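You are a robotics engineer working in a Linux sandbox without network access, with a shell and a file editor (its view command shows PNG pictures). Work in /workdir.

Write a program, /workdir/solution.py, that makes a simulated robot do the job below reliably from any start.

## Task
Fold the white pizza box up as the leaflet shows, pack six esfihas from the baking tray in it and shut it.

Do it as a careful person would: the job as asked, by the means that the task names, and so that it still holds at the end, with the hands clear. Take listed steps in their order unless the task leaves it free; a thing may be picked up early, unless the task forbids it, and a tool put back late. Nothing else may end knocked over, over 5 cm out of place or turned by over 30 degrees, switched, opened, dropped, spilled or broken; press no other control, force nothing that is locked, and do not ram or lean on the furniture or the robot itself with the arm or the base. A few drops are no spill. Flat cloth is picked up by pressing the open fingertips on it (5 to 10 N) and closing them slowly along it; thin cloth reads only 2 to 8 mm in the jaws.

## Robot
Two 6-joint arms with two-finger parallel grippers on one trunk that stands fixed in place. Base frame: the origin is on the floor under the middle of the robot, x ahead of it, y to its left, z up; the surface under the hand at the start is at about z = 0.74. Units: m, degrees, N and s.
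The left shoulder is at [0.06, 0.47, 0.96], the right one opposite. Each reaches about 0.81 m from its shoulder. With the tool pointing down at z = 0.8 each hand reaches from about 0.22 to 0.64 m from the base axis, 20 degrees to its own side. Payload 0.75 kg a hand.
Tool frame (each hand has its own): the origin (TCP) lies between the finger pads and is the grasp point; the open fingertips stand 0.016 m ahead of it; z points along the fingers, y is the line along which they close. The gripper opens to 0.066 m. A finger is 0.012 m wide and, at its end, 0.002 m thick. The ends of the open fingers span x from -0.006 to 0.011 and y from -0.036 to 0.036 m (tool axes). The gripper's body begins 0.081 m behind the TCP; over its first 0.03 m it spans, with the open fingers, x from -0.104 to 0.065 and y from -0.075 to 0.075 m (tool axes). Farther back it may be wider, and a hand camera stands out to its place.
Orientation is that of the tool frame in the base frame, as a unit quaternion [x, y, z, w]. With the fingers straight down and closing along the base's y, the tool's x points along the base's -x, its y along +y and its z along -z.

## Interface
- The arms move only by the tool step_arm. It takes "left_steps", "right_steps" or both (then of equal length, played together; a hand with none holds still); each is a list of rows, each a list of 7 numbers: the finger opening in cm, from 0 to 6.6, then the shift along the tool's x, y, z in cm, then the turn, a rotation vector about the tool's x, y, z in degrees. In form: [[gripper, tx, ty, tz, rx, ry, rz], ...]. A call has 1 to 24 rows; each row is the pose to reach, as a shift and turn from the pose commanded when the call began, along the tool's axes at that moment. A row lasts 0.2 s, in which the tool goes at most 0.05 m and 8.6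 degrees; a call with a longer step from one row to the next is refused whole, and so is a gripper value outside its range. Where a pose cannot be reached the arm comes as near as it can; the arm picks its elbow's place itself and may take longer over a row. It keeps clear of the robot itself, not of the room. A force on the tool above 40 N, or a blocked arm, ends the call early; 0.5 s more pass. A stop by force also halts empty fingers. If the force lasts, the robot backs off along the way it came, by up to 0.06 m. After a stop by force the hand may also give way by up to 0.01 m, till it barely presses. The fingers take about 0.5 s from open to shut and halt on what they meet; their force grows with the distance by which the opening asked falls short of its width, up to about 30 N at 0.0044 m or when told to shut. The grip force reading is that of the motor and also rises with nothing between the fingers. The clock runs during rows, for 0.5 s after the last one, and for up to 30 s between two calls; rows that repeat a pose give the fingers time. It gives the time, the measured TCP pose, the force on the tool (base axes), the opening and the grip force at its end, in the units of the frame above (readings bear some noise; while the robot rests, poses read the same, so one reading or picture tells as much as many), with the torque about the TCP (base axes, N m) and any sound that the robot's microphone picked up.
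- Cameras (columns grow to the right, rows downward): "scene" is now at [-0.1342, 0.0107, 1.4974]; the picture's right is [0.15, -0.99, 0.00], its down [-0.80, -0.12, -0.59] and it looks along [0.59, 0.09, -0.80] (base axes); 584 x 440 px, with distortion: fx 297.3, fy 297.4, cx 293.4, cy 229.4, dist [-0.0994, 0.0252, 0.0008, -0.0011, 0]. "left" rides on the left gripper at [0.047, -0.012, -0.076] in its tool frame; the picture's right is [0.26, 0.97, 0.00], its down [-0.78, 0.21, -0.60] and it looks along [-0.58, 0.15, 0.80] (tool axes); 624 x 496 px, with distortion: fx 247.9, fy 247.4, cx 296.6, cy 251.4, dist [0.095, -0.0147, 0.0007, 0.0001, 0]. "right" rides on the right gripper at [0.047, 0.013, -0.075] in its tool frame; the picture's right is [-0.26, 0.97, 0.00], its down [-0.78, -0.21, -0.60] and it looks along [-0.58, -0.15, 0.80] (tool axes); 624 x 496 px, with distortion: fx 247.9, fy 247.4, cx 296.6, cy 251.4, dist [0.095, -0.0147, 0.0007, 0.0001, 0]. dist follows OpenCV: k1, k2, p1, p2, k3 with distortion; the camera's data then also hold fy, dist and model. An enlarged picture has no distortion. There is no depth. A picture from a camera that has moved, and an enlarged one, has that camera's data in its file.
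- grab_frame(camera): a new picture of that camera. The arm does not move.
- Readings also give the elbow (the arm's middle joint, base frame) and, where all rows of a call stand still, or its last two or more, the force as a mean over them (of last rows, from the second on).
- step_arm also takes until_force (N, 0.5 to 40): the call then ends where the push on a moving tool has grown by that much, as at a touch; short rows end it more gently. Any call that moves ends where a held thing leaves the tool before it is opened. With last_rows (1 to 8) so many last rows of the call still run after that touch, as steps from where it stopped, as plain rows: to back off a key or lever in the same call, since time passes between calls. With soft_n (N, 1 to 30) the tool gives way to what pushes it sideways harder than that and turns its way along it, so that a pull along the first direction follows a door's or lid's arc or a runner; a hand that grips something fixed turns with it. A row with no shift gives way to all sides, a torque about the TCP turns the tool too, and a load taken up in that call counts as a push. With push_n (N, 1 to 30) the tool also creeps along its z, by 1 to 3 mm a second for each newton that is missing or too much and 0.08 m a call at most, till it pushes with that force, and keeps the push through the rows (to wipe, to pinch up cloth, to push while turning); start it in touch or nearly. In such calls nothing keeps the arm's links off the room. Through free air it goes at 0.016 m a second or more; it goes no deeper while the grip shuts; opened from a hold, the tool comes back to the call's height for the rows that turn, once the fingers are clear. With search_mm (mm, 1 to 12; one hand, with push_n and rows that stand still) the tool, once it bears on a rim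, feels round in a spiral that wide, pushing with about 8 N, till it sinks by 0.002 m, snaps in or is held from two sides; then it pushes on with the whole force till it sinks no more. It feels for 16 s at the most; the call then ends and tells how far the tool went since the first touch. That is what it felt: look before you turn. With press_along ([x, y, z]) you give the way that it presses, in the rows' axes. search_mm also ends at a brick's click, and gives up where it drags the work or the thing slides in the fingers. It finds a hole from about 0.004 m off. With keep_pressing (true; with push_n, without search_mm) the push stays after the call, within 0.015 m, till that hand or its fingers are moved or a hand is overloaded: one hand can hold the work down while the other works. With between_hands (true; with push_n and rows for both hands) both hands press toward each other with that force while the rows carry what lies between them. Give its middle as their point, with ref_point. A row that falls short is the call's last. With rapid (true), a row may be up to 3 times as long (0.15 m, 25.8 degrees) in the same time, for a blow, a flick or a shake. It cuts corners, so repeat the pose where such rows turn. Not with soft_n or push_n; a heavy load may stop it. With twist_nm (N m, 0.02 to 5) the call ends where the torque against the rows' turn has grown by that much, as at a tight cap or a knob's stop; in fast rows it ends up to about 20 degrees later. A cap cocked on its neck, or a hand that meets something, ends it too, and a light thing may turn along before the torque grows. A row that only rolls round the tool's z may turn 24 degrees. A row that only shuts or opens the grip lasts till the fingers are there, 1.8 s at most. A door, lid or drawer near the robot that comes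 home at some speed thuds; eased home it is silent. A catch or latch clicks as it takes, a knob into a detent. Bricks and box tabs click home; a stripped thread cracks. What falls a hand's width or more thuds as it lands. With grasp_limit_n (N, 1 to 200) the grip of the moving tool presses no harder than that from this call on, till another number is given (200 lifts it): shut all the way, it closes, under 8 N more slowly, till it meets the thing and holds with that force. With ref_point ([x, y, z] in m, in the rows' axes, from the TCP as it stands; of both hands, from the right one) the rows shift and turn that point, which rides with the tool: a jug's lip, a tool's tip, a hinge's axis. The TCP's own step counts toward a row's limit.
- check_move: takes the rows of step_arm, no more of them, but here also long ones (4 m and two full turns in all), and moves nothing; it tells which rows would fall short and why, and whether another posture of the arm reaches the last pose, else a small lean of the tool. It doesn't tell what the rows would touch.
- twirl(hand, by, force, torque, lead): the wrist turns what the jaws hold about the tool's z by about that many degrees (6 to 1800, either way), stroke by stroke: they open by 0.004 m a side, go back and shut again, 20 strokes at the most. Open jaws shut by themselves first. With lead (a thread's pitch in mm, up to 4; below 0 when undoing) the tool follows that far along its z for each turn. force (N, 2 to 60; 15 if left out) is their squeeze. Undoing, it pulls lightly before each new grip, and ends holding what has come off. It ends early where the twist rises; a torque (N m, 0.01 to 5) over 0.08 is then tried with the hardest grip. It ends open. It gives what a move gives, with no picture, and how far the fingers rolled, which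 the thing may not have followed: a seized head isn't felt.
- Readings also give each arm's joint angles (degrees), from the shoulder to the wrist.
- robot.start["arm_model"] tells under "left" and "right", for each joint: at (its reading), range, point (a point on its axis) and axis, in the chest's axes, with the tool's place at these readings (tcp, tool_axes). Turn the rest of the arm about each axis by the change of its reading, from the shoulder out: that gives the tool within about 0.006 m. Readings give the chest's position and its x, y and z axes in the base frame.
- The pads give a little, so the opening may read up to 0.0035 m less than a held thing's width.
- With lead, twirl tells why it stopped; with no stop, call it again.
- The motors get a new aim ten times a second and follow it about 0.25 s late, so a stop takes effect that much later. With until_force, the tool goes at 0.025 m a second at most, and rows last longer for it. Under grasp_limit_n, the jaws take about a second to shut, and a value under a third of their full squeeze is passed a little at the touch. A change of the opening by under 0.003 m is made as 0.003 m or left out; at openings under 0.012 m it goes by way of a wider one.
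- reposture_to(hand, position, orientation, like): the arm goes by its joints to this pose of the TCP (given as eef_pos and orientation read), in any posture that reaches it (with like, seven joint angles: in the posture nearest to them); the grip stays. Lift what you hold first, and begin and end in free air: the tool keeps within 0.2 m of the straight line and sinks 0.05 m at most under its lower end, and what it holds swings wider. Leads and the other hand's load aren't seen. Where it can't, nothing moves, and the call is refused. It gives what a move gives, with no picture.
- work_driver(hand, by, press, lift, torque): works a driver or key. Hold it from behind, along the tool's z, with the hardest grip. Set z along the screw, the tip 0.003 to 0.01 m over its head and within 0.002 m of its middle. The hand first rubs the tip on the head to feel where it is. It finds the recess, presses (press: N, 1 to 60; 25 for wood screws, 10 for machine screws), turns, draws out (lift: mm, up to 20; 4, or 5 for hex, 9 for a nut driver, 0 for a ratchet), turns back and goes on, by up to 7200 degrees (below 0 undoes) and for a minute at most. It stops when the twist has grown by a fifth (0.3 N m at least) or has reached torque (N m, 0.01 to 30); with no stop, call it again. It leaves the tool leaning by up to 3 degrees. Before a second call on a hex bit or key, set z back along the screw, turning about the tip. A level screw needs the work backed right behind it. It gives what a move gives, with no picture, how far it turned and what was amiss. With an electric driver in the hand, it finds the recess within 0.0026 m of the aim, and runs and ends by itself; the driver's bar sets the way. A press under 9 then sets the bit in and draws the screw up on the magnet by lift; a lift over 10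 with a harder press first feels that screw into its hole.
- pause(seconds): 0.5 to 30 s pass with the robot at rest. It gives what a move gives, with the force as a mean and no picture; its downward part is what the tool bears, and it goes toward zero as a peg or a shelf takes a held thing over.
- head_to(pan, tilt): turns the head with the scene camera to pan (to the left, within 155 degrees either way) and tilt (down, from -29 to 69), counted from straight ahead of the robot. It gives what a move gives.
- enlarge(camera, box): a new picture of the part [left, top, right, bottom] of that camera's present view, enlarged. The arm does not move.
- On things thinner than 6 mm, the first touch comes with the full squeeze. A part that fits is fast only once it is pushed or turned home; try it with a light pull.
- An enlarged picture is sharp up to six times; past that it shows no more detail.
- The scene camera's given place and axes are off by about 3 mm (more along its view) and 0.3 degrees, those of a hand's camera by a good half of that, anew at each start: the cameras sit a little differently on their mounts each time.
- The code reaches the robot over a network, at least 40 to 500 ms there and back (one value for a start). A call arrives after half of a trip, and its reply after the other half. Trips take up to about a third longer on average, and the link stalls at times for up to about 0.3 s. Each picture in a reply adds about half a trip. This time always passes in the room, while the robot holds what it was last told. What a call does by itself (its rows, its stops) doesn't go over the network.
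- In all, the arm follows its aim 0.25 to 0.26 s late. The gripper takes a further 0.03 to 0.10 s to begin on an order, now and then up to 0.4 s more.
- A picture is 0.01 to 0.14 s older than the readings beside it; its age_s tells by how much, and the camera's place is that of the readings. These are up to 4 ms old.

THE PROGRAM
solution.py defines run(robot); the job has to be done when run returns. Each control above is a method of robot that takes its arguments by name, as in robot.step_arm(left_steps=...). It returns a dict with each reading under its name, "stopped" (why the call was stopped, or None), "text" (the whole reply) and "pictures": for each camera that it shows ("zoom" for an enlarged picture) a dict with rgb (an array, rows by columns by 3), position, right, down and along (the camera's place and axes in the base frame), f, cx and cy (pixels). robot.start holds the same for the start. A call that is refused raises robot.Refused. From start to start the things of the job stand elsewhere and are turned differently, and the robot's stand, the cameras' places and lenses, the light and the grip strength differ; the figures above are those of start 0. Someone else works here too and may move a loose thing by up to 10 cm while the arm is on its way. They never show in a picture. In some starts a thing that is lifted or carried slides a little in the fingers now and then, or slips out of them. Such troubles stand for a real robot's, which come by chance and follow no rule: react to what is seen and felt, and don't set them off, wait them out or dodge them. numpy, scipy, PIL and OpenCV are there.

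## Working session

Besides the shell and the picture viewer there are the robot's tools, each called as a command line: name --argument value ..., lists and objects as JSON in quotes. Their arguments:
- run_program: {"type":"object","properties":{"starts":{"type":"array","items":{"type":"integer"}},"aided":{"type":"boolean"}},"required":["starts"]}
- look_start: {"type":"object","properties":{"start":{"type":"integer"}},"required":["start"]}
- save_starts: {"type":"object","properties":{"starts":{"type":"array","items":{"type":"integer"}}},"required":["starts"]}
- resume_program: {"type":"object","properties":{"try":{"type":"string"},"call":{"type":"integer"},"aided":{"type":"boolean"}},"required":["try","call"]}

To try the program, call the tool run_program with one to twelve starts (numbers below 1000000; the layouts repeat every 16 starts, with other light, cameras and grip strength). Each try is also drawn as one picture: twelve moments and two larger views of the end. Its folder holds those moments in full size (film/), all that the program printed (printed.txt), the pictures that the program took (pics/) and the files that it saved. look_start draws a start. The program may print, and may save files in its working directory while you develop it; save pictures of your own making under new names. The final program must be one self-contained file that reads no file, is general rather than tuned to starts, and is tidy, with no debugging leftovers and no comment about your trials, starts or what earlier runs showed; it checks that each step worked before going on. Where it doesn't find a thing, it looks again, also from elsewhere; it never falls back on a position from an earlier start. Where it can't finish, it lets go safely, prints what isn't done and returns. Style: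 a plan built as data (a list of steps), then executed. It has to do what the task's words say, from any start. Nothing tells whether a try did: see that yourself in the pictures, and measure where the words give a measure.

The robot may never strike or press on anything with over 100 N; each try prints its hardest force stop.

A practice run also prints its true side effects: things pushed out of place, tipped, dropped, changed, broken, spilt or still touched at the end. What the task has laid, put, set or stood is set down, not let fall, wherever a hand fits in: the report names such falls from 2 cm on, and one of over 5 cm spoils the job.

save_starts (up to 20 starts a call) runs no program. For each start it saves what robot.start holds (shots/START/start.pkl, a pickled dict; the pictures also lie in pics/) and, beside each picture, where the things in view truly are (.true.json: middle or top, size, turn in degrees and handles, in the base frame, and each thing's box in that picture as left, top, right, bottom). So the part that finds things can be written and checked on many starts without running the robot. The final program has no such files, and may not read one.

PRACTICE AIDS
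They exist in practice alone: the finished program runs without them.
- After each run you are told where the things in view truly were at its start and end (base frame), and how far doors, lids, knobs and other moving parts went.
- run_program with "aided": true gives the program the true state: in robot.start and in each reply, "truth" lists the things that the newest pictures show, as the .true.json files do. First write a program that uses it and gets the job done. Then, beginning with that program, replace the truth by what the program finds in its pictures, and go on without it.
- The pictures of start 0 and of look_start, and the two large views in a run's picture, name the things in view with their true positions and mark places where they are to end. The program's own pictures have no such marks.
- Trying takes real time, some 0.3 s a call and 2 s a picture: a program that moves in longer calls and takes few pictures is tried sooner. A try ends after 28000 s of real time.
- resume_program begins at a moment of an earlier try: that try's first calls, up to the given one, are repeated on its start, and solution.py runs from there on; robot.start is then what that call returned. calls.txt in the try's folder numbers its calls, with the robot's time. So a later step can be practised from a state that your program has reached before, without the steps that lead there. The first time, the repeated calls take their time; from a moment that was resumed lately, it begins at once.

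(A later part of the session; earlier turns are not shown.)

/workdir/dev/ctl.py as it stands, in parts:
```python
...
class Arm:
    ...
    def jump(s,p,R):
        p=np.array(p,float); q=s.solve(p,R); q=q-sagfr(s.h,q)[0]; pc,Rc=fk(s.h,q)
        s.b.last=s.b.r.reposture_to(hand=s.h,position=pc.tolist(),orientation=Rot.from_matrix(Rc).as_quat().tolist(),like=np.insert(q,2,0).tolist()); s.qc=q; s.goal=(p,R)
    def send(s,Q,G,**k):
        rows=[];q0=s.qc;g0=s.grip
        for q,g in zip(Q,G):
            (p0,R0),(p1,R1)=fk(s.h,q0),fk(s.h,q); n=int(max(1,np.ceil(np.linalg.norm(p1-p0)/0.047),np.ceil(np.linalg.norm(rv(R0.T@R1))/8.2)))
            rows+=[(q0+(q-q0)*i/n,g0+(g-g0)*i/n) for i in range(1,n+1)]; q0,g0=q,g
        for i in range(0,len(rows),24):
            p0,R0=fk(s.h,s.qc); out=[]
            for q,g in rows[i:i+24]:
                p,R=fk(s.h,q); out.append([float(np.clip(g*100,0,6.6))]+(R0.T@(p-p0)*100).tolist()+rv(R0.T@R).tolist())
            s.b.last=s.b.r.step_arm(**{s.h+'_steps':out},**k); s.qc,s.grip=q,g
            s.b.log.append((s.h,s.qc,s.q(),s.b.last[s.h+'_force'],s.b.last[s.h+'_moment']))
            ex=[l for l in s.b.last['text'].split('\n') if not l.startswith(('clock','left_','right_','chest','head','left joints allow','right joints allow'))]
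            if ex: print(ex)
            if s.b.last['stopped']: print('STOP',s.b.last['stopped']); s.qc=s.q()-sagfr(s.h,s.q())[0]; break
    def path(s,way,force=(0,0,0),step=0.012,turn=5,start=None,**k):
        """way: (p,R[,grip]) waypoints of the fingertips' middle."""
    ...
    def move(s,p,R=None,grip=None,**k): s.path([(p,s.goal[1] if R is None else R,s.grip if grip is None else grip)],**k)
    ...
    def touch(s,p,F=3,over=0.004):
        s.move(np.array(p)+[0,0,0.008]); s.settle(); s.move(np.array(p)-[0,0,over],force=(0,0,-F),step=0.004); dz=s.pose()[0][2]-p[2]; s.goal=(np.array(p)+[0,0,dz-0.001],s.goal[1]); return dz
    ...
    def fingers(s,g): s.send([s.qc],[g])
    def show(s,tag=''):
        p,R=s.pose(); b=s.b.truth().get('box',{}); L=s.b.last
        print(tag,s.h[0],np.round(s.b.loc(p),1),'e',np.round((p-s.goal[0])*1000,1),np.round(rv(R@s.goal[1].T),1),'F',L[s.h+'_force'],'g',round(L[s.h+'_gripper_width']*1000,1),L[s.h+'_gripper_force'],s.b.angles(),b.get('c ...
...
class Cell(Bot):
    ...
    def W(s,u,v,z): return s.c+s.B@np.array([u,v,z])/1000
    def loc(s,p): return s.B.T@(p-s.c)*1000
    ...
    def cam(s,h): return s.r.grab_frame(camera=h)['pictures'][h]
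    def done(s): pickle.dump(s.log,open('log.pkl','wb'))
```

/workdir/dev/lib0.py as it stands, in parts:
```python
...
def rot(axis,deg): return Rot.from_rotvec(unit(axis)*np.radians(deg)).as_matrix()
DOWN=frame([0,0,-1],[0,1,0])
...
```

run_program --starts '[6]' --aided true

```text
start 6: the program ran to its end; ended at 78 s after 55 calls; force stops 2, the hardest at 43 N; side effects: esfiha box left front ear is still touched; picture: runs/013_start6/film.png
truly, at the start (base frame, m): white pizza box middle [0.413, 0.142, 0.741], turned 1.0 degrees; esfiha middle [0.474, -0.345, 0.753], turned 1.0 degrees; white pizza box inside top [0.412, 0.144, 0.743], turned 1.0 degrees; esfiha middle [0.397, -0.318, 0.753], turned 51.0 degrees; esfiha middle [0.502, -0.268, 0.753], turned -99.0 degrees; esfiha middle [0.452, -0.163, 0.753], turned -149.0 degrees; esfiha middle [0.424, -0.24, 0.753], turned -49.0 degrees; esfiha middle [0.529, -0.19, 0.753], turned 161.0 degrees; white pizza box front wall middle [0.415, 0.014, 0.741], turned to -0.0 degrees (shut 90.0, open 0.0); white pizza box left front ear middle [0.292, 0.01, 0.741], turned to 0.0 degrees (shut 90.0, open 0.0); white pizza box wall top middle [0.416, -0.011, 0.741], turned to 0.0 degrees (shut 90.0, open 0.0); white pizza box inner wall middle [0.416, -0.035, 0.741], turned to 0.0 degrees (shut 90.0, open 0.0); white pizza box left side middle [0.289, 0.14, 0.741], turned to 0.0 degrees (shut 90.0, open 0.0); white pizza box right front ear middle [0.538, 0.014, 0.741], turned to 0.0 degrees (shut 90.0, open 0.0); white pizza box right side middle [0.536, 0.145, 0.741], turned to 0.0 degrees (shut 90.0, open 0.0); baking tray middle [0.463, -0.254, 0.744], turned 161.0 degrees
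truly, at the end (base frame, m): white pizza box middle [0.554, 0.16, 0.742], turned 6.0 degrees; esfiha middle [0.474, -0.345, 0.753], turned 1.0 degrees; white pizza box inside top [0.554, 0.162, 0.743], turned 6.0 degrees; esfiha middle [0.397, -0.318, 0.753], turned 51.0 degrees; esfiha middle [0.502, -0.268, 0.753], turned -99.0 degrees; esfiha middle [0.452, -0.163, 0.753], turned -149.0 degrees; esfiha middle [0.424, -0.24, 0.753], turned -49.0 degrees; esfiha middle [0.529, -0.19, 0.753], turned 161.0 degrees; white pizza box left front ear middle [0.446, 0.017, 0.742], turned to 1.2 degrees (shut 90.0, open 0.0); white pizza box front wall middle [0.568, 0.033, 0.742], turned to 0.2 degrees (shut 90.0, open 0.0); white pizza box wall top middle [0.571, 0.008, 0.742], turned to -0.1 degrees (shut 90.0, open 0.0); white pizza box left side middle [0.432, 0.147, 0.742], turned to -0.1 degrees (shut 90.0, open 0.0); white pizza box inner wall middle [0.573, -0.016, 0.742], turned to -0.0 degrees (shut 90.0, open 0.0); white pizza box left back ear middle [0.418, 0.274, 0.742], turned to 0.3 degrees (shut 90.0, open 0.0); white pizza box right front ear middle [0.69, 0.044, 0.742], turned to 0.3 degrees (shut 90.0, open 0.0); white pizza box right side middle [0.676, 0.173, 0.742], turned to 0.4 degrees (shut 90.0, open 0.0)
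truly, parts that move: white pizza box front wall turns from 90 (shut) to 0 (open) degrees: -0 at the start, -0 to 0.4 on the way, 0.2 at the end; white pizza box left front ear turns from 90 (shut) to 0 (open) degrees: 0 at the start, 0 to 1.2 on the way, 1.2 at the end; white pizza box wall top turns from 90 (shut) to 0 (open) degrees: 0 at the start, -0.1 to 0 on the way, -0.1 at the end; white pizza box inner wall turns from 90 (shut) to 0 (open) degrees: 0 at the start, -0.1 to 0 on the way, -0 at the end; white pizza box left side turns from 90 (shut) to 0 (open) degrees: 0 at the start, -0.1 to 5.5 on the way, -0.1 at the end; white pizza box right front ear turns from 90 (shut) to 0 (open) degrees: 0 at the start, 0 to 0.4 on the way, 0.3 at the end; white pizza box right side turns from 90 (shut) to 0 (open) degrees: 0 at the start, 0 to 0.4 on the way, 0.4 at the end; white pizza box left back ear turns from 90 (shut) to 0 (open) degrees: 0 at the start, 0 to 0.3 on the way, 0.3 at the end
} [0.514, 0.137, 0.742] 4.0 
['left hand out of reach, approached as far as the arm can: row 1 (row 1: the arm would meet the other arm; short by 0.043 m and 4.0 degrees)', 'stops so far: 2, the hardest at 43 N']
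push l [-131.8  -66.1    2.4] e [-14.3  -7.1  -0.4] [ 0.1  0.2 -1.3] F [-8.9, 6.7, 6.1] g 50.2 0.0 {'left front ear': 0.7} [0.514, 0.137, 0.742] 4.0 
['left hand out of reach, approached as far as the arm can: row 2 (row 2: the arm would meet the other arm; short by 0.005 m and 0.0 degrees)', 'stops so far: 2, the hardest at 43 N']
up6 l [-131.8  -66.2    2.6] e [-14.5  -7.3  -5.5] [ 0.1  0.2 -1.3] F [-4.6, 4.3, -0.2] g 50.2 0.0 {'left front ear': 0.7} [0.514, 0.137, 0.742] 4.0 
['left hand out of reach, approached as far as the arm can: row 3 (row 3: the arm would meet the other arm; short by 0.004 m and 0.0 degrees)', 'stops so far: 2, the hardest at 43 N']
up12 l [-132.5  -66.1    2.9] e [-15.8  -7.2  -9.4] [ 0.2  0.6 -1.4] F [-4.1, 3.2, 0.2] g 50.2 0.0 {'left front ear': 0.7} [0.514, 0.137, 0.742] 4.0 
['stops so far: 3, the hardest at 43 N', 'stopped in row 5 (left hand): the arm was blocked (hand on the other arm); the commanded pose is now the measured one']
STOP stopped in row 5 (left hand): the arm was blocked (hand on the other arm); the commanded pose is now the measured one
['stops so far: 3, the hardest at 43 N']
['stops so far: 3, the hardest at 43 N']
['stops so far: 3, the hardest at 43 N']
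['stops so far: 3, the hardest at 43 N']
['stops so far: 3, the hardest at 43 N']
['stops so far: 3, the hardest at 43 N']
down 30 18 l [-130.9  -59.7   12.8] e [-0.6  0.2  1. ] [ 0.2 -0.3  0.3] F [-8.3, 11.4, 14.0] g 50.2 0.0 {'left front ear': 0.7} [0.511, 0.139, 0.742] 4.0 
['stops so far: 3, the hardest at 43 N']
in l [-129.9  -60.9   12.6] e [-9.5 -1.6  0.8] [ 0.9  0.1 -0.6] F [-13.9, 13.9, 17.0] g 50.2 0.5 {'left front ear': 0.7} [0.511, 0.139, 0.742] 4.0 
['stops so far: 3, the hardest at 43 N']
push l [-52.7 -13.9  20.6] e [64.3 50.7  8.7] [ 0.4 -1.7  7. ] F [-7.8, 3.1, 4.6] g 50.2 0.1 {'left front ear': 1.2} [0.554, 0.16, 0.742] 6.0 
['stops so far: 3, the hardest at 43 N']
up6 l [-41.1  -7.   29.5] e [75.1 58.4 12.4] [-0.2 -2.2  9.1] F [3.1, -3.6, -3.0] g 50.2 0.1 {'left front ear': 1.2} [0.554, 0.16, 0.742] 6.0 
['stops so far: 3, the hardest at 43 N']
up12 l [-42.   -5.3  31.3] e [73.5 60.   9.9] [ 0.3 -2.1  8.8] F [4.5, -6.0, -5.6] g 50.2 0.1 {'left front ear': 1.2} [0.554, 0.16, 0.742] 6.0 
['stops so far: 3, the hardest at 43 N']
```

```bash
cd /workdir/dev; grep -v "^\['stops so far: ., the hardest at .. N'\]" ../runs/013_start6/printed.txt | head -20 | cut -c1-220
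```

```text
hold r [ 39.2 -77.8   5. ] e [-10.5   3.    0.3] [-0.9  1.2  1.6] F [8.8, 12.4, 19.3] g 29.7 0.0 {} [0.442, 0.134, 0.741] 4.0 
down 20 10 l [-128.1  -59.7    9.3] e [0.3 0.3 1. ] [ 0.1 -0.2 -0.1] F [-5.2, 10.6, 10.4] g 49.8 0.1 {} [0.442, 0.133, 0.741] 4.0 
in l [-127.3  -60.6    9. ] e [-8.7 -1.2  0.7] [ 0.4  0.2 -0.8] F [-8.5, 11.0, 10.4] g 50.5 1.2 {} [0.442, 0.133, 0.741] 4.0 
push l [-115.8  -59.6    9.2] e [2.7 0.6 0.9] [-0.1  0.1  0.5] F [-18.8, 2.9, 9.8] g 52.8 6.4 {} [0.448, 0.131, 0.741] 4.0 
up6 l [-111.3  -59.1   13.8] e [6.9 1.4 0.2] [-0.7  0.2  0.8] F [-9.0, -10.0, -7.7] g 52.8 5.5 {'left side': 5.3} [0.453, 0.13, 0.741] 3.0 
up12 l [-73.  -36.9  23.3] e [42.9 26.2  5.5] [-0.2 -0.8  4.9] F [-0.2, -0.1, -4.1] g 50.2 0.1 {'left side': 0.5} [0.453, 0.129, 0.741] 3.0 
down 20 18 l [-129.6  -58.4    8.9] e [-1.1  1.6  1. ] [ 0.3  0.1 -0.1] F [-5.7, 10.3, 11.9] g 50.2 0.1 {'left side': 0.5} [0.453, 0.129, 0.741] 3.0 
in l [-127.8  -59.9    8.9] e [-9.3 -0.4  1. ] [ 1.   0.6 -0.9] F [-9.8, 11.5, 11.0] g 50.5 1.7 {'left side': 0.5} [0.453, 0.129, 0.741] 3.0 
['stops so far: 1, the hardest at 40 N', 'stopped in row 3 (right hand): the force on the tool passed its limit at 40 N (the readings are from after the stop); the commanded pose is now the measured one']
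STOP stopped in row 3 (right hand): the force on the tool passed its limit at 40 N (the readings are from after the stop); the commanded pose is now the measured one
push l [-110.3  -56.4    9.6] e [8.  4.  1.7] [-0.3  0.4  1.1] F [-0.7, -4.0, -1.5] g 50.2 0.1 {'left side': 0.5, 'left front ear': 0.7} [0.509, 0.134, 0.741] 3.0 
up6 l [-44.2 -14.4  20.7] e [71.6 49.4  7.5] [ 0.1 -1.9  7.7] F [2.1, -2.2, -4.4] g 50.2 0.1 {'left front ear': 0.7} [0.513, 0.138, 0.742] 4.0 
up12 l [-46.7 -16.7  26.5] e [68.5 46.9  9. ] [-0.2 -1.8  7.7] F [0.4, -0.5, -4.0] g 50.2 0.1 {'left front ear': 0.7} [0.513, 0.138, 0.742] 4.0 
['left hand out of reach, approached as far as the arm can: row 6 (row 6: the arm would meet the other arm; short by 0.006 m and 1.0 degrees)', 'stops so far: 1, the hardest at 40 N']
['left hand out of reach, approached as far as the arm can: row 1 (row 1: the arm would meet the other arm; short by 0.036 m and 3.0 degrees)', 'stops so far: 1, the hardest at 40 N']
['left hand out of reach, approached as far as the arm can: row 1 (row 1: the arm would meet the other arm; short by 0.013 m and 1.0 degrees)', 'stops so far: 1, the hardest at 40 N']
['stops so far: 2, the hardest at 43 N', 'stopped in row 6 (left hand): the force on the tool passed its limit at 43 N (the readings are from after the stop) (hand on the other arm); the commanded pose is now the measure
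STOP stopped in row 6 (left hand): the force on the tool passed its limit at 43 N (the readings are from after the stop) (hand on the other arm); the commanded pose is now the measured one
down 5 18 l [-136.1  -56.1    3.8] e [-9.2  3.3  1. ] [ 2.2 -3.7  0.2] F [-0.2, 0.9, 2.6] g 49.8 0.0 {'left front ear': 0.7} [0.513, 0.138, 0.742] 4.0 
['left hand out of reach, approached as far as the arm can: row 4 (row 4: the arm would meet the other arm; short by 0.004 m and 0.0 degrees)', 'stops so far: 2, the hardest at 43 N']
```

```bash
cd /workdir/dev
sed -i "s/'left joints allow',/'stops so far','left joints allow',/" ctl.py
cat > e6.py <<'E'
def run(robot):
    b=Cell(robot); L=b.L; dz=0
    Rr=b.R; Rr.jump(np.array([0.3,-0.4,0.95]),DOWN)
    def pose(lean,g,va,za=3):
        R=b.B@rot([1,0,0],-lean)@DOWN
        return b.W(-117,va,za+dz*1000)-R[:,1]*g/2,R,g
    p,R,g=pose(-3.3,0.066,-97)
    L.jump(p+[0,0,0.1],R)
    dz=L.touch(p,0)-0.001; F=(0,0,-5); L.show('touch')
    L.path([pose(-3.3,.060,-97)],force=F); L.show('close')
    for i in range(3):
        if b.last['left_gripper_force']>3: break
        L.fingers(L.grip-0.0031); L.show('more')
    g0=L.grip; va=b.loc(L.pose()[0])[1]+b.last['left_gripper_width']*500
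    b.cam('left')
    for lean,d in ((3,0),(10,3.1),(20,3.1),(30,3.1),(40,6.2),(50,6.2)):
        L.path([pose(lean,g0-d/1000,va)],force=F); L.show('lean')
        if lean in(10,30): b.cam('left')
    b.cam('left')
    L.fingers(0.066); L.show('open'); L.move(L.goal[0]+[0,0,0.05]); L.show('up')
    b.done()
E
cat lib0.py kin.py ctl.py e6.py > ../solution.py
```

```text
(no output)
```

run_program --starts '[6]' --aided true

```text
start 6: the program ran to its end; ended at 30 s after 23 calls; force stops 0; side effects: esfiha box left front ear is still touched; picture: runs/014_start6/film.png
truly, at the start (base frame, m): white pizza box middle [0.413, 0.142, 0.741], turned 1.0 degrees; esfiha middle [0.474, -0.345, 0.753], turned 1.0 degrees; white pizza box inside top [0.412, 0.144, 0.743], turned 1.0 degrees; esfiha middle [0.397, -0.318, 0.753], turned 51.0 degrees; esfiha middle [0.502, -0.268, 0.753], turned -99.0 degrees; esfiha middle [0.452, -0.163, 0.753], turned -149.0 degrees; esfiha middle [0.424, -0.24, 0.753], turned -49.0 degrees; esfiha middle [0.529, -0.19, 0.753], turned 161.0 degrees; white pizza box front wall middle [0.415, 0.014, 0.741], turned to -0.0 degrees (shut 90.0, open 0.0); white pizza box left front ear middle [0.292, 0.01, 0.741], turned to 0.0 degrees (shut 90.0, open 0.0); white pizza box wall top middle [0.416, -0.011, 0.741], turned to 0.0 degrees (shut 90.0, open 0.0); white pizza box inner wall middle [0.416, -0.035, 0.741], turned to 0.0 degrees (shut 90.0, open 0.0); white pizza box left side middle [0.289, 0.14, 0.741], turned to 0.0 degrees (shut 90.0, open 0.0); white pizza box right front ear middle [0.538, 0.014, 0.741], turned to 0.0 degrees (shut 90.0, open 0.0); white pizza box right side middle [0.536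, 0.145, 0.741], turned to 0.0 degrees (shut 90.0, open 0.0); baking tray middle [0.463, -0.254, 0.744], turned 161.0 degrees
truly, at the end (base frame, m): white pizza box middle [0.411, 0.151, 0.772], turned 1.0 degrees; esfiha middle [0.474, -0.345, 0.753], turned 1.0 degrees; esfiha middle [0.397, -0.318, 0.753], turned 51.0 degrees; esfiha middle [0.502, -0.268, 0.753], turned -99.0 degrees; esfiha middle [0.452, -0.163, 0.753], turned -149.0 degrees; esfiha middle [0.424, -0.24, 0.753], turned -49.0 degrees; esfiha middle [0.529, -0.19, 0.753], turned 161.0 degrees; white pizza box left front ear middle [0.292, 0.019, 0.779], turned to -13.1 degrees (shut 90.0, open 0.0); white pizza box front wall middle [0.414, 0.024, 0.783], turned to 0.0 degrees (shut 90.0, open 0.0); white pizza box wall top middle [0.415, -0.001, 0.786], turned to -0.0 degrees (shut 90.0, open 0.0); white pizza box left side middle [0.288, 0.149, 0.774], turned to -1.4 degrees (shut 90.0, open 0.0); white pizza box inner wall middle [0.416, -0.025, 0.788], turned to -0.0 degrees (shut 90.0, open 0.0); white pizza box right front ear middle [0.537, 0.024, 0.781], turned to 0.0 degrees (shut 90.0, open 0.0); white pizza box left back ear middle [0.285, 0.276, 0.762], turned to 0.1 degrees (shut 90.0, open 0.0); white pizza box right side middle [0.534, 0.154, 0.769], turned to 0.0 degrees (shut 90.0, open 0.0); white pizza box back wall middle [0.408, 0.279, 0.76], turned to 0.5 degrees (shut 90.0, open 0.0)
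truly, parts that move: white pizza box front wall turns from 90 (shut) to 0 (open) degrees: -0 at the start, -0 to -0 on the way, 0 at the end; white pizza box left front ear turns from 90 (shut) to 0 (open) degrees: 0 at the start, -13.2 to 0 on the way, -13.1 at the end; white pizza box wall top turns from 90 (shut) to 0 (open) degrees: 0 at the start, 0 to 0 on the way, -0 at the end; white pizza box inner wall turns from 90 (shut) to 0 (open) degrees: 0 at the start, 0 to 0 on the way, -0 at the end; white pizza box left side turns from 90 (shut) to 0 (open) degrees: 0 at the start, -1.4 to 0 on the way, -1.4 at the end; white pizza box right front ear turns from 90 (shut) to 0 (open) degrees: 0 at the start, 0 to 0 on the way, 0 at the end; white pizza box right side turns from 90 (shut) to 0 (open) degrees: 0 at the start, 0 to 0 on the way, 0 at the end; white pizza box left back ear turns from 90 (shut) to 0 (open) degrees: 0 at the start, 0 to 0.1 on the way, 0.1 at the end
touch l [-115.5 -131.5    1.6] e [ 1.5 -1.6  1. ] [-0.2 -0.  -0.3] F [-5.0, 11.4, 7.9] g 65.0 0.1 {} [0.413, 0.142, 0.741] 1.0 
close l [-116.4 -129.4    1.4] e [ 0.6 -2.4  0.6] [-0.5 -0.1 -0.1] F [5.1, -9.8, -0.6] g 60.4 0.8 {} [0.412, 0.143, 0.742] 1.0 
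more l [-117.2 -128.3    1.7] e [-0.2 -1.4  1. ] [-0.1 -0.2  0.3] F [1.2, -3.4, 0.6] g 57.4 0.6 {} [0.413, 0.145, 0.741] 1.0 
more l [-117.4 -128.3    1.6] e [-0.3 -1.4  0.9] [-0.3 -0.   0.3] F [3.5, -6.8, -0.6] g 53.8 0.2 {} [0.413, 0.146, 0.742] 1.0 
more l [-117.5 -128.2    1.6] e [-0.4 -1.3  0.9] [-0.3 -0.   0.3] F [1.8, -5.5, 0.6] g 51.2 1.0 {} [0.413, 0.147, 0.741] 1.0 
lean l [-117.7 -127.9    4. ] e [-0.7  0.   0.2] [ 0.3  0.  -0. ] F [2.7, -7.7, 1.7] g 50.8 0.0 {} [0.413, 0.148, 0.742] 1.0 
lean l [-117.6 -125.4    7.3] e [-0.7  0.6  0.7] [ 0.3 -0.  -0.1] F [3.3, -5.7, 2.4] g 47.5 0.1 {} [0.413, 0.147, 0.742] 1.0 
lean l [-117.8 -123.7   11.3] e [-0.8  1.3  0.7] [ 0.3  0.  -0.4] F [2.4, -3.8, 3.3] g 47.5 0.1 {} [0.413, 0.147, 0.742] 1.0 
lean l [-118.  -121.2   15.2] e [-1.1  2.   0.9] [ 0.5  0.  -0.5] F [2.8, -3.2, 3.8] g 47.5 0.1 {} [0.413, 0.147, 0.742] 1.0 
lean l [-117.8 -118.3   16.6] e [-0.8  1.4 -0.2] [ 0.3  0.  -0.3] F [-1.9, 2.5, 10.7] g 43.6 0.0 {} [0.413, 0.146, 0.742] 1.0 
lean l [-118.  -115.5   18.7] e [-1.   1.4 -0.9] [0.7 0.  0. ] F [-1.1, 2.7, 10.8] g 42.9 0.0 {} [0.413, 0.145, 0.742] 1.0 
open l [-117.8 -121.2   26. ] e [-0.8 -4.3  6.5] [-0.9 -0.1 -0.1] F [-0.8, 0.2, 16.3] g 63.0 0.1 {} [0.413, 0.146, 0.742] 1.0 
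up l [-117.8 -116.8   68.2] e [-0.8  0.1 -1.3] [0.1 0.1 0.4] F [2.9, -5.4, -5.6] g 66.0 0.1 {'left front ear': -13.2, 'left side': -1.3} [0.411, 0.151, 0.772] 1.0 5
```

```bash
cd /workdir; ls dev; ls runs; cat dev/lib0.py dev/kin.py
```

```text
an2.py
an3.py
cal0.py
ctl.py
e1.py
e2.py
e3.py
e4.py
e5.py
e6.py
fit0.py
kin.py
last.sh
lib0.py
tips.py
tips2.py
top.py
util.py
002_start0
003_start6
004_start6
005_start6
006_start6
007_start6
008_start6
009_start6
010_start6
011_start6
012_start6
013_start6
014_start6
import numpy as np, json, pickle, time
from scipy.spatial.transform import Rotation as Rot
def unit(v): v=np.asarray(v,float); return v/np.linalg.norm(v)
def frame(z,y):
    z=unit(z); y=np.asarray(y,float); y=unit(y-z*(y@z)); return np.column_stack([np.cross(y,z),y,z])
def rot(axis,deg): return Rot.from_rotvec(unit(axis)*np.radians(deg)).as_matrix()
DOWN=frame([0,0,-1],[0,1,0])
class Bot:
    def __init__(s,robot):
        s.r=robot; s.last=robot.start; s.cmd={h:s.pose(h) for h in('left','right')}; s.grip={h:robot.start[h+'_gripper_width']*100 for h in s.cmd}; s.log=[]
    def pose(s,h): return np.array(s.last[h+'_eef_pos']),Rot.from_quat(s.last[h+'_orientation']).as_matrix()
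    def goto(s,h,p,R,**k):
        s.last=s.r.reposture_to(hand=h,position=list(map(float,p)),orientation=list(map(float,Rot.from_matrix(R).as_quat())),**k); s.cmd[h]=(np.array(p,float),R)
    def path(s,h,way,grip=None,step=0.02,turn=6,hold=1,**k):
        if grip is not None: s.grip[h]=grip
        P=[];p0,R0=s.cmd[h]
        for p,R in way:
            p=np.array(p,float); w=Rot.from_matrix(R0.T@R).as_rotvec(); n=int(max(1,np.ceil(np.linalg.norm(p-p0)/step),np.ceil(np.degrees(np.linalg.norm(w))/turn)))
            P+=[(p0+(p-p0)*i/n,R0@Rot.from_rotvec(w*i/n).as_matrix()) for i in range(1,n+1)]; p0,R0=p,R
        P+=[P[-1]]*hold
        for i in range(0,len(P),24):
            p0,R0=s.cmd[h]
            rows=[[float(np.clip(s.grip[h],0,6.6))]+list(map(float,R0.T@(p-p0)*100))+list(map(float,np.degrees(Rot.from_matrix(R0.T@R).as_rotvec()))) for p,R in P[i:i+24]]
            s.last=s.r.step_arm(**{h+'_steps':rows},**k); s.cmd[h]=P[i:i+24][-1]
            if s.last['stopped']: print('STOP',s.last['stopped']); s.cmd[h]=s.pose(h); break
        return s.last
    def move(s,h,p,R=None,**k): return s.path(h,[(p,s.cmd[h][1] if R is None else R)],**k)
    def scene(s):
        s.sc=s.r.grab_frame(camera='scene')['pictures']['scene']; return s.sc
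    def zoom(s,X,w=50):
        p=s.sc; d=np.array(X)-p['position']; c=np.array([d@p['right'],d@p['down']])/(d@p['along'])*p['f']+[p['cx'],p['cy']]
        return s.r.enlarge(camera='scene',box=[int(max(0,c[0]-w)),int(max(0,c[1]-w*.75)),int(min(584,c[0]+w)),int(min(440,c[1]+w*.75))])['pictures']['zoom']
    def truth(s): return {t['name'].replace('white pizza box ','').replace('white pizza ',''):t for t in s.last.get('truth',[])}
    def angles(s): return {k:t['now'] for k,t in s.truth().items() if 'now' in t and abs(t['now'])>0.4}
    def show(s,h,tag=''):
        p,R=s.pose(h); pc,Rc=s.cmd[h]; b=s.truth().get('box',{})
        print(tag,h,np.round(p*1000,1),'d',np.round((p-pc)*1000,1),np.round(np.degrees(Rot.from_matrix(R@Rc.T).as_rotvec()),1),'F',s.last[h+'_force'],'g',s.last[h+'_gripper_width'],s.angles(),b.get('centre'),b.get('yaw'),b.get('tilt'),s.last.get('sound',''))
SHOULDER={'left':np.array([0.06,0.47,0.96]),'right':np.array([0.06,-0.47,0.96])}
LIM=np.array([[-175,175],[-104,70],[2,178],[-175,175],[-105,126],[-175,175]],float)
SG={'left':np.array([-1,1,1,-1,1,-1.]),'right':np.ones(6)}
def Ry(a): c,s=np.cos(a),np.sin(a); return np.array([[c,0,s],[0,1,0],[-s,0,c]])
def Rz(a): c,s=np.cos(a),np.sin(a); return np.array([[c,-s,0],[s,c,0],[0,0,1]])
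def fk(h,q,full=False):
    a=np.radians(np.asarray(q,float))*SG[h]; S=SHOULDER[h]
    R0=Rz(a[0]); R1=R0@Ry(a[1]); E=S+R1@[0.05955,0,0.3]; R2=R1@Ry(a[2]); W=E+R2@[0,0,0.3]; R3=R2@Rz(a[3]); R4=R3@Ry(a[4]); R=R4@Rz(a[5]); p=W+R@[0,0,0.1997]
    if full: return p,R,np.array([S,S,E,W,W,W]),np.array([R0[:,2],R1[:,1],R2[:,1],R3[:,2],R4[:,1],R[:,2]])*SG[h][:,None]
    return p,R
def ik(h,p,R,flip=False):
    w=p-R[:,2]*0.1997-SHOULDER[h]; a0=np.arctan2(w[1],w[0]); r=np.hypot(w[0],w[1]); d=np.hypot(r,w[2]); L=np.hypot(0.05955,0.3); off=np.arctan2(0.05955,0.3)
    if d>L+0.3: return None
    t=np.arctan2(r,w[2]); up=t-np.arccos((L*L+d*d-0.09)/(2*L*d)); fore=t+np.arccos((0.09+d*d-L*L)/(0.6*d))
    M=(Rz(a0)@Ry(fore)).T@R; s=-1 if flip else 1
    a4=s*np.arccos(np.clip(M[2,2],-1,1)); a3=np.arctan2(s*M[1,2],s*M[0,2]); a5=np.arctan2(s*M[2,1],-s*M[2,0])
    return np.degrees([a0,up-off,fore-up+off,a3,a4,a5])*SG[h]
def jq(r,h): return np.delete(np.array(r[h+'_joint angles']),2)
```

```bash
cd /workdir; cat dev/ctl.py; cat dev/e6.py; ls runs/014_start6 runs/014_start6/pics runs/014_start6/film; cat runs/014_start6/printed.txt | tail -40
```

```text
np.set_printoptions(suppress=True,linewidth=200)
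TIP=np.array([0.003,0,0.0135])
KP=np.array([43,230,220,70,35,10.])
def lever(h,q):
    p,R,O,A=fk(h,q,True); E=O[2];W=O[3];S=O[0]
    pts=[(S+(E-S)*0.65,0.8,1),((E+W)/2,0.95,2),(W+R[:,2]*0.09,0.75,5)]
    return np.array([sum(m*9.81*np.cross(c-O[j],[0,0,-1])@A[j] for c,m,k in pts if j<=k) for j in range(6)])
def sagfr(h,q):
    g=lever(h,q)
    return g*[0,.155,.145,.5,.8,0],np.array([.33,.1,.43,.12,.13,.3])+np.abs(g)*[0,.08,0,0,.07,0]
def rv(R): return np.degrees(Rot.from_matrix(R).as_rotvec())
class Arm:
    def __init__(s,bot,h,err):
        s.b=bot; s.h=h; s.err=np.array(err,float); s.qc=s.q(); s.grip=bot.last[h+'_gripper_width']; s.dir=np.zeros(6); s.bias=np.zeros(6); s.goal=s.pose()
    def q(s):
        r=s.b.last; q0=jq(r,s.h); q=ik(s.h,np.array(r[s.h+'_eef_pos']),Rot.from_quat(r[s.h+'_orientation']).as_matrix(),q0[4]<0)
        return q if q is not None and np.abs(q-q0).max()<0.5 else q0
    def true(s,q):
        p,R=fk(s.h,q+s.err[:6]); return p+R@(s.err[6:9]/1000+TIP)+s.err[9:12]/1000,R
    def pose(s): return s.true(s.q())
    def solve(s,p,R):
        q=ik(s.h,p-R@(s.err[6:9]/1000+TIP)-s.err[9:12]/1000,R)
        if q is None: raise ValueError('reach %s'%p)
        q=q-s.err[:6]
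        if (q<LIM[:,0]+2).any() or (q>LIM[:,1]-2).any() or q[2]<18: raise ValueError('limit %s %s'%(p,q))
        return q
    def jump(s,p,R):
        p=np.array(p,float); q=s.solve(p,R); q=q-sagfr(s.h,q)[0]; pc,Rc=fk(s.h,q)
        s.b.last=s.b.r.reposture_to(hand=s.h,position=pc.tolist(),orientation=Rot.from_matrix(Rc).as_quat().tolist(),like=np.insert(q,2,0).tolist()); s.qc=q; s.goal=(p,R)
    def send(s,Q,G,**k):
        rows=[];q0=s.qc;g0=s.grip
        for q,g in zip(Q,G):
            (p0,R0),(p1,R1)=fk(s.h,q0),fk(s.h,q); n=int(max(1,np.ceil(np.linalg.norm(p1-p0)/0.047),np.ceil(np.linalg.norm(rv(R0.T@R1))/8.2)))
            rows+=[(q0+(q-q0)*i/n,g0+(g-g0)*i/n) for i in range(1,n+1)]; q0,g0=q,g
        for i in range(0,len(rows),24):
            p0,R0=fk(s.h,s.qc); out=[]
            for q,g in rows[i:i+24]:
                p,R=fk(s.h,q); out.append([float(np.clip(g*100,0,6.6))]+(R0.T@(p-p0)*100).tolist()+rv(R0.T@R).tolist())
            s.b.last=s.b.r.step_arm(**{s.h+'_steps':out},**k); s.qc,s.grip=q,g
            s.b.log.append((s.h,s.qc,s.q(),s.b.last[s.h+'_force'],s.b.last[s.h+'_moment']))
            ex=[l for l in s.b.last['text'].split('\n') if not l.startswith(('clock','left_','right_','chest','head','stops so far','left joints allow','right joints allow'))]
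            if ex: print(ex)
            if s.b.last['stopped']: print('STOP',s.b.last['stopped']); s.qc=s.q()-sagfr(s.h,s.q())[0]; break
    def path(s,way,force=(0,0,0),step=0.012,turn=5,start=None,**k):
        """way: (p,R[,grip]) waypoints of the fingertips' middle."""
        p0,R0=start or s.goal; g0=s.grip; D=[];G=[]
        for w in way:
            p,R=np.array(w[0],float),w[1]; g=w[2] if len(w)>2 else g0; r=rv(R0.T@R); n=int(max(1,np.ceil(np.linalg.norm(p-p0)/step),np.ceil(np.linalg.norm(r)/turn)))
            for i in range(1,n+1): D.append(s.solve(p0+(p-p0)*i/n,R0@Rot.from_rotvec(np.radians(r)*i/n).as_matrix())); G.append(g0+(g-g0)*i/n)
            p0,R0,g0=p,R,g
        s.goal=(p0,R0); Q=[]; prev=s.q(); first=True
        for q in D:
            sag,f=sagfr(s.h,q); p,R,O,A=fk(s.h,q,True); push=np.degrees(np.cross(p+R@TIP-O,force)*A).sum(1)/KP
            d=np.clip((q-prev)/0.08,-1,1); s.dir=np.clip(s.dir+2*d,-1,1)
            if first: Q.append(prev-sag+0.8*f*s.dir+push); G.insert(0,s.grip); first=False
            Q.append(q-sag+f*s.dir+push); prev=q
        s.send(Q,G,**k)
    def move(s,p,R=None,grip=None,**k): s.path([(p,s.goal[1] if R is None else R,s.grip if grip is None else grip)],**k)
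    def settle(s,tol=0.001,n=3):
        for i in range(n):
            p,R=s.pose()
            if np.linalg.norm(p-s.goal[0])<tol: break
            q=s.solve(*s.goal); e=q-s.q(); sag,f=sagfr(s.h,q); d=np.sign(e)*(np.abs(e)>0.05)
            qc=np.where(d==0,s.qc,np.where(d*s.dir>0.9,s.qc+e,q-sag+f*d)); s.dir=np.where(d==0,s.dir,d); s.send([qc],[s.grip])
    def touch(s,p,F=3,over=0.004):
        s.move(np.array(p)+[0,0,0.008]); s.settle(); s.move(np.array(p)-[0,0,over],force=(0,0,-F),step=0.004); dz=s.pose()[0][2]-p[2]; s.goal=(np.array(p)+[0,0,dz-0.001],s.goal[1]); return dz
    def check(s,p,R):
        p0,R0=fk(s.h,s.qc); p,R=fk(s.h,s.solve(np.array(p,float),R))
        return s.b.r.check_move(**{s.h+'_steps':[[s.grip*100]+(R0.T@(p-p0)*100).tolist()+rv(R0.T@R).tolist()]})['text']
    def fingers(s,g): s.send([s.qc],[g])
    def show(s,tag=''):
        p,R=s.pose(); b=s.b.truth().get('box',{}); L=s.b.last
        print(tag,s.h[0],np.round(s.b.loc(p),1),'e',np.round((p-s.goal[0])*1000,1),np.round(rv(R@s.goal[1].T),1),'F',L[s.h+'_force'],'g',round(L[s.h+'_gripper_width']*1000,1),L[s.h+'_gripper_force'],s.b.angles(),b.get('centre'),b.get('yaw'),b.get('tilt') or '')
def aim(az,tilt,roll=0): return rot([0,0,1],az)@rot([0,1,0],-tilt)@rot([0,0,1],roll)@DOWN
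ERR6={'left':[0.6,0.5,0.1,-2.3,1.,4.4,-2.,-1.5,0.1,4.7,-1.9,-1.1],'right':[0.5,0.2,0.,-1.5,1.5,-2.1,-4.,0.3,0.8,7.,3.4,-1.4]}
ERR6['left'][6:9]=[-0.4,-0.4,-0.7]; ERR6['right'][6:9]=[-0.2,1.1,1.0]
class Cell(Bot):
    def __init__(s,robot,state=None):
        Bot.__init__(s,robot); s.L=Arm(s,'left',ERR6['left']); s.R=Arm(s,'right',ERR6['right']); s.sync(); s.sc=None
    def sync(s):
        T=s.truth()['box']; s.c=np.array(T['centre'][:2]+[0.74]); s.B=rot([0,0,1],T['yaw'])
    def W(s,u,v,z): return s.c+s.B@np.array([u,v,z])/1000
    def loc(s,p): return s.B.T@(p-s.c)*1000
    def look(s,u,v,z,w=40):
        if s.sc is None: s.scene()
        return s.zoom(s.W(u,v,z),w)
    def cam(s,h): return s.r.grab_frame(camera=h)['pictures'][h]
    def done(s): pickle.dump(s.log,open('log.pkl','wb'))
def run(robot):
    b=Cell(robot); L=b.L; dz=0
    Rr=b.R; Rr.jump(np.array([0.3,-0.4,0.95]),DOWN)
    def pose(lean,g,va,za=3):
        R=b.B@rot([1,0,0],-lean)@DOWN
        return b.W(-117,va,za+dz*1000)-R[:,1]*g/2,R,g
    p,R,g=pose(-3.3,0.066,-97)
    L.jump(p+[0,0,0.1],R)
    dz=L.touch(p,0)-0.001; F=(0,0,-5); L.show('touch')
    L.path([pose(-3.3,.060,-97)],force=F); L.show('close')
    for i in range(3):
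        if b.last['left_gripper_force']>3: break
        L.fingers(L.grip-0.0031); L.show('more')
    g0=L.grip; va=b.loc(L.pose()[0])[1]+b.last['left_gripper_width']*500
    b.cam('left')
    for lean,d in ((3,0),(10,3.1),(20,3.1),(30,3.1),(40,6.2),(50,6.2)):
        L.path([pose(lean,g0-d/1000,va)],force=F); L.show('lean')
        if lean in(10,30): b.cam('left')
    b.cam('left')
    L.fingers(0.066); L.show('open'); L.move(L.goal[0]+[0,0,0.05]); L.show('up')
    b.done()
runs/014_start6:
calls.txt
film
film.png
log.pkl
pics
printed.txt
solution.py

runs/014_start6/film:
00_0s.png
01_6s.png
02_6s.png
03_12s.png
04_12s.png
05_18s.png
06_18s.png
07_23s.png
08_23s.png
09_30s.png
10_30s.png
11_30s.png

runs/014_start6/pics:
000_left.json
000_left.png
000_right.json
000_right.png
000_scene.json
000_scene.png
014_left.json
014_left.png
018_left.json
018_left.png
021_left.json
021_left.png
025_left.json
025_left.png
touch l [-115.5 -131.5    1.6] e [ 1.5 -1.6  1. ] [-0.2 -0.  -0.3] F [-5.0, 11.4, 7.9] g 65.0 0.1 {} [0.413, 0.142, 0.741] 1.0 
close l [-116.4 -129.4    1.4] e [ 0.6 -2.4  0.6] [-0.5 -0.1 -0.1] F [5.1, -9.8, -0.6] g 60.4 0.8 {} [0.412, 0.143, 0.742] 1.0 
more l [-117.2 -128.3    1.7] e [-0.2 -1.4  1. ] [-0.1 -0.2  0.3] F [1.2, -3.4, 0.6] g 57.4 0.6 {} [0.413, 0.145, 0.741] 1.0 
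more l [-117.4 -128.3    1.6] e [-0.3 -1.4  0.9] [-0.3 -0.   0.3] F [3.5, -6.8, -0.6] g 53.8 0.2 {} [0.413, 0.146, 0.742] 1.0 
more l [-117.5 -128.2    1.6] e [-0.4 -1.3  0.9] [-0.3 -0.   0.3] F [1.8, -5.5, 0.6] g 51.2 1.0 {} [0.413, 0.147, 0.741] 1.0 
lean l [-117.7 -127.9    4. ] e [-0.7  0.   0.2] [ 0.3  0.  -0. ] F [2.7, -7.7, 1.7] g 50.8 0.0 {} [0.413, 0.148, 0.742] 1.0 
lean l [-117.6 -125.4    7.3] e [-0.7  0.6  0.7] [ 0.3 -0.  -0.1] F [3.3, -5.7, 2.4] g 47.5 0.1 {} [0.413, 0.147, 0.742] 1.0 
lean l [-117.8 -123.7   11.3] e [-0.8  1.3  0.7] [ 0.3  0.  -0.4] F [2.4, -3.8, 3.3] g 47.5 0.1 {} [0.413, 0.147, 0.742] 1.0 
lean l [-118.  -121.2   15.2] e [-1.1  2.   0.9] [ 0.5  0.  -0.5] F [2.8, -3.2, 3.8] g 47.5 0.1 {} [0.413, 0.147, 0.742] 1.0 
lean l [-117.8 -118.3   16.6] e [-0.8  1.4 -0.2] [ 0.3  0.  -0.3] F [-1.9, 2.5, 10.7] g 43.6 0.0 {} [0.413, 0.146, 0.742] 1.0 
lean l [-118.  -115.5   18.7] e [-1.   1.4 -0.9] [0.7 0.  0. ] F [-1.1, 2.7, 10.8] g 42.9 0.0 {} [0.413, 0.145, 0.742] 1.0 
open l [-117.8 -121.2   26. ] e [-0.8 -4.3  6.5] [-0.9 -0.1 -0.1] F [-0.8, 0.2, 16.3] g 63.0 0.1 {} [0.413, 0.146, 0.742] 1.0 
up l [-117.8 -116.8   68.2] e [-0.8  0.1 -1.3] [0.1 0.1 0.4] F [2.9, -5.4, -5.6] g 66.0 0.1 {'left front ear': -13.2, 'left side': -1.3} [0.411, 0.151, 0.772] 1.0 5
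```

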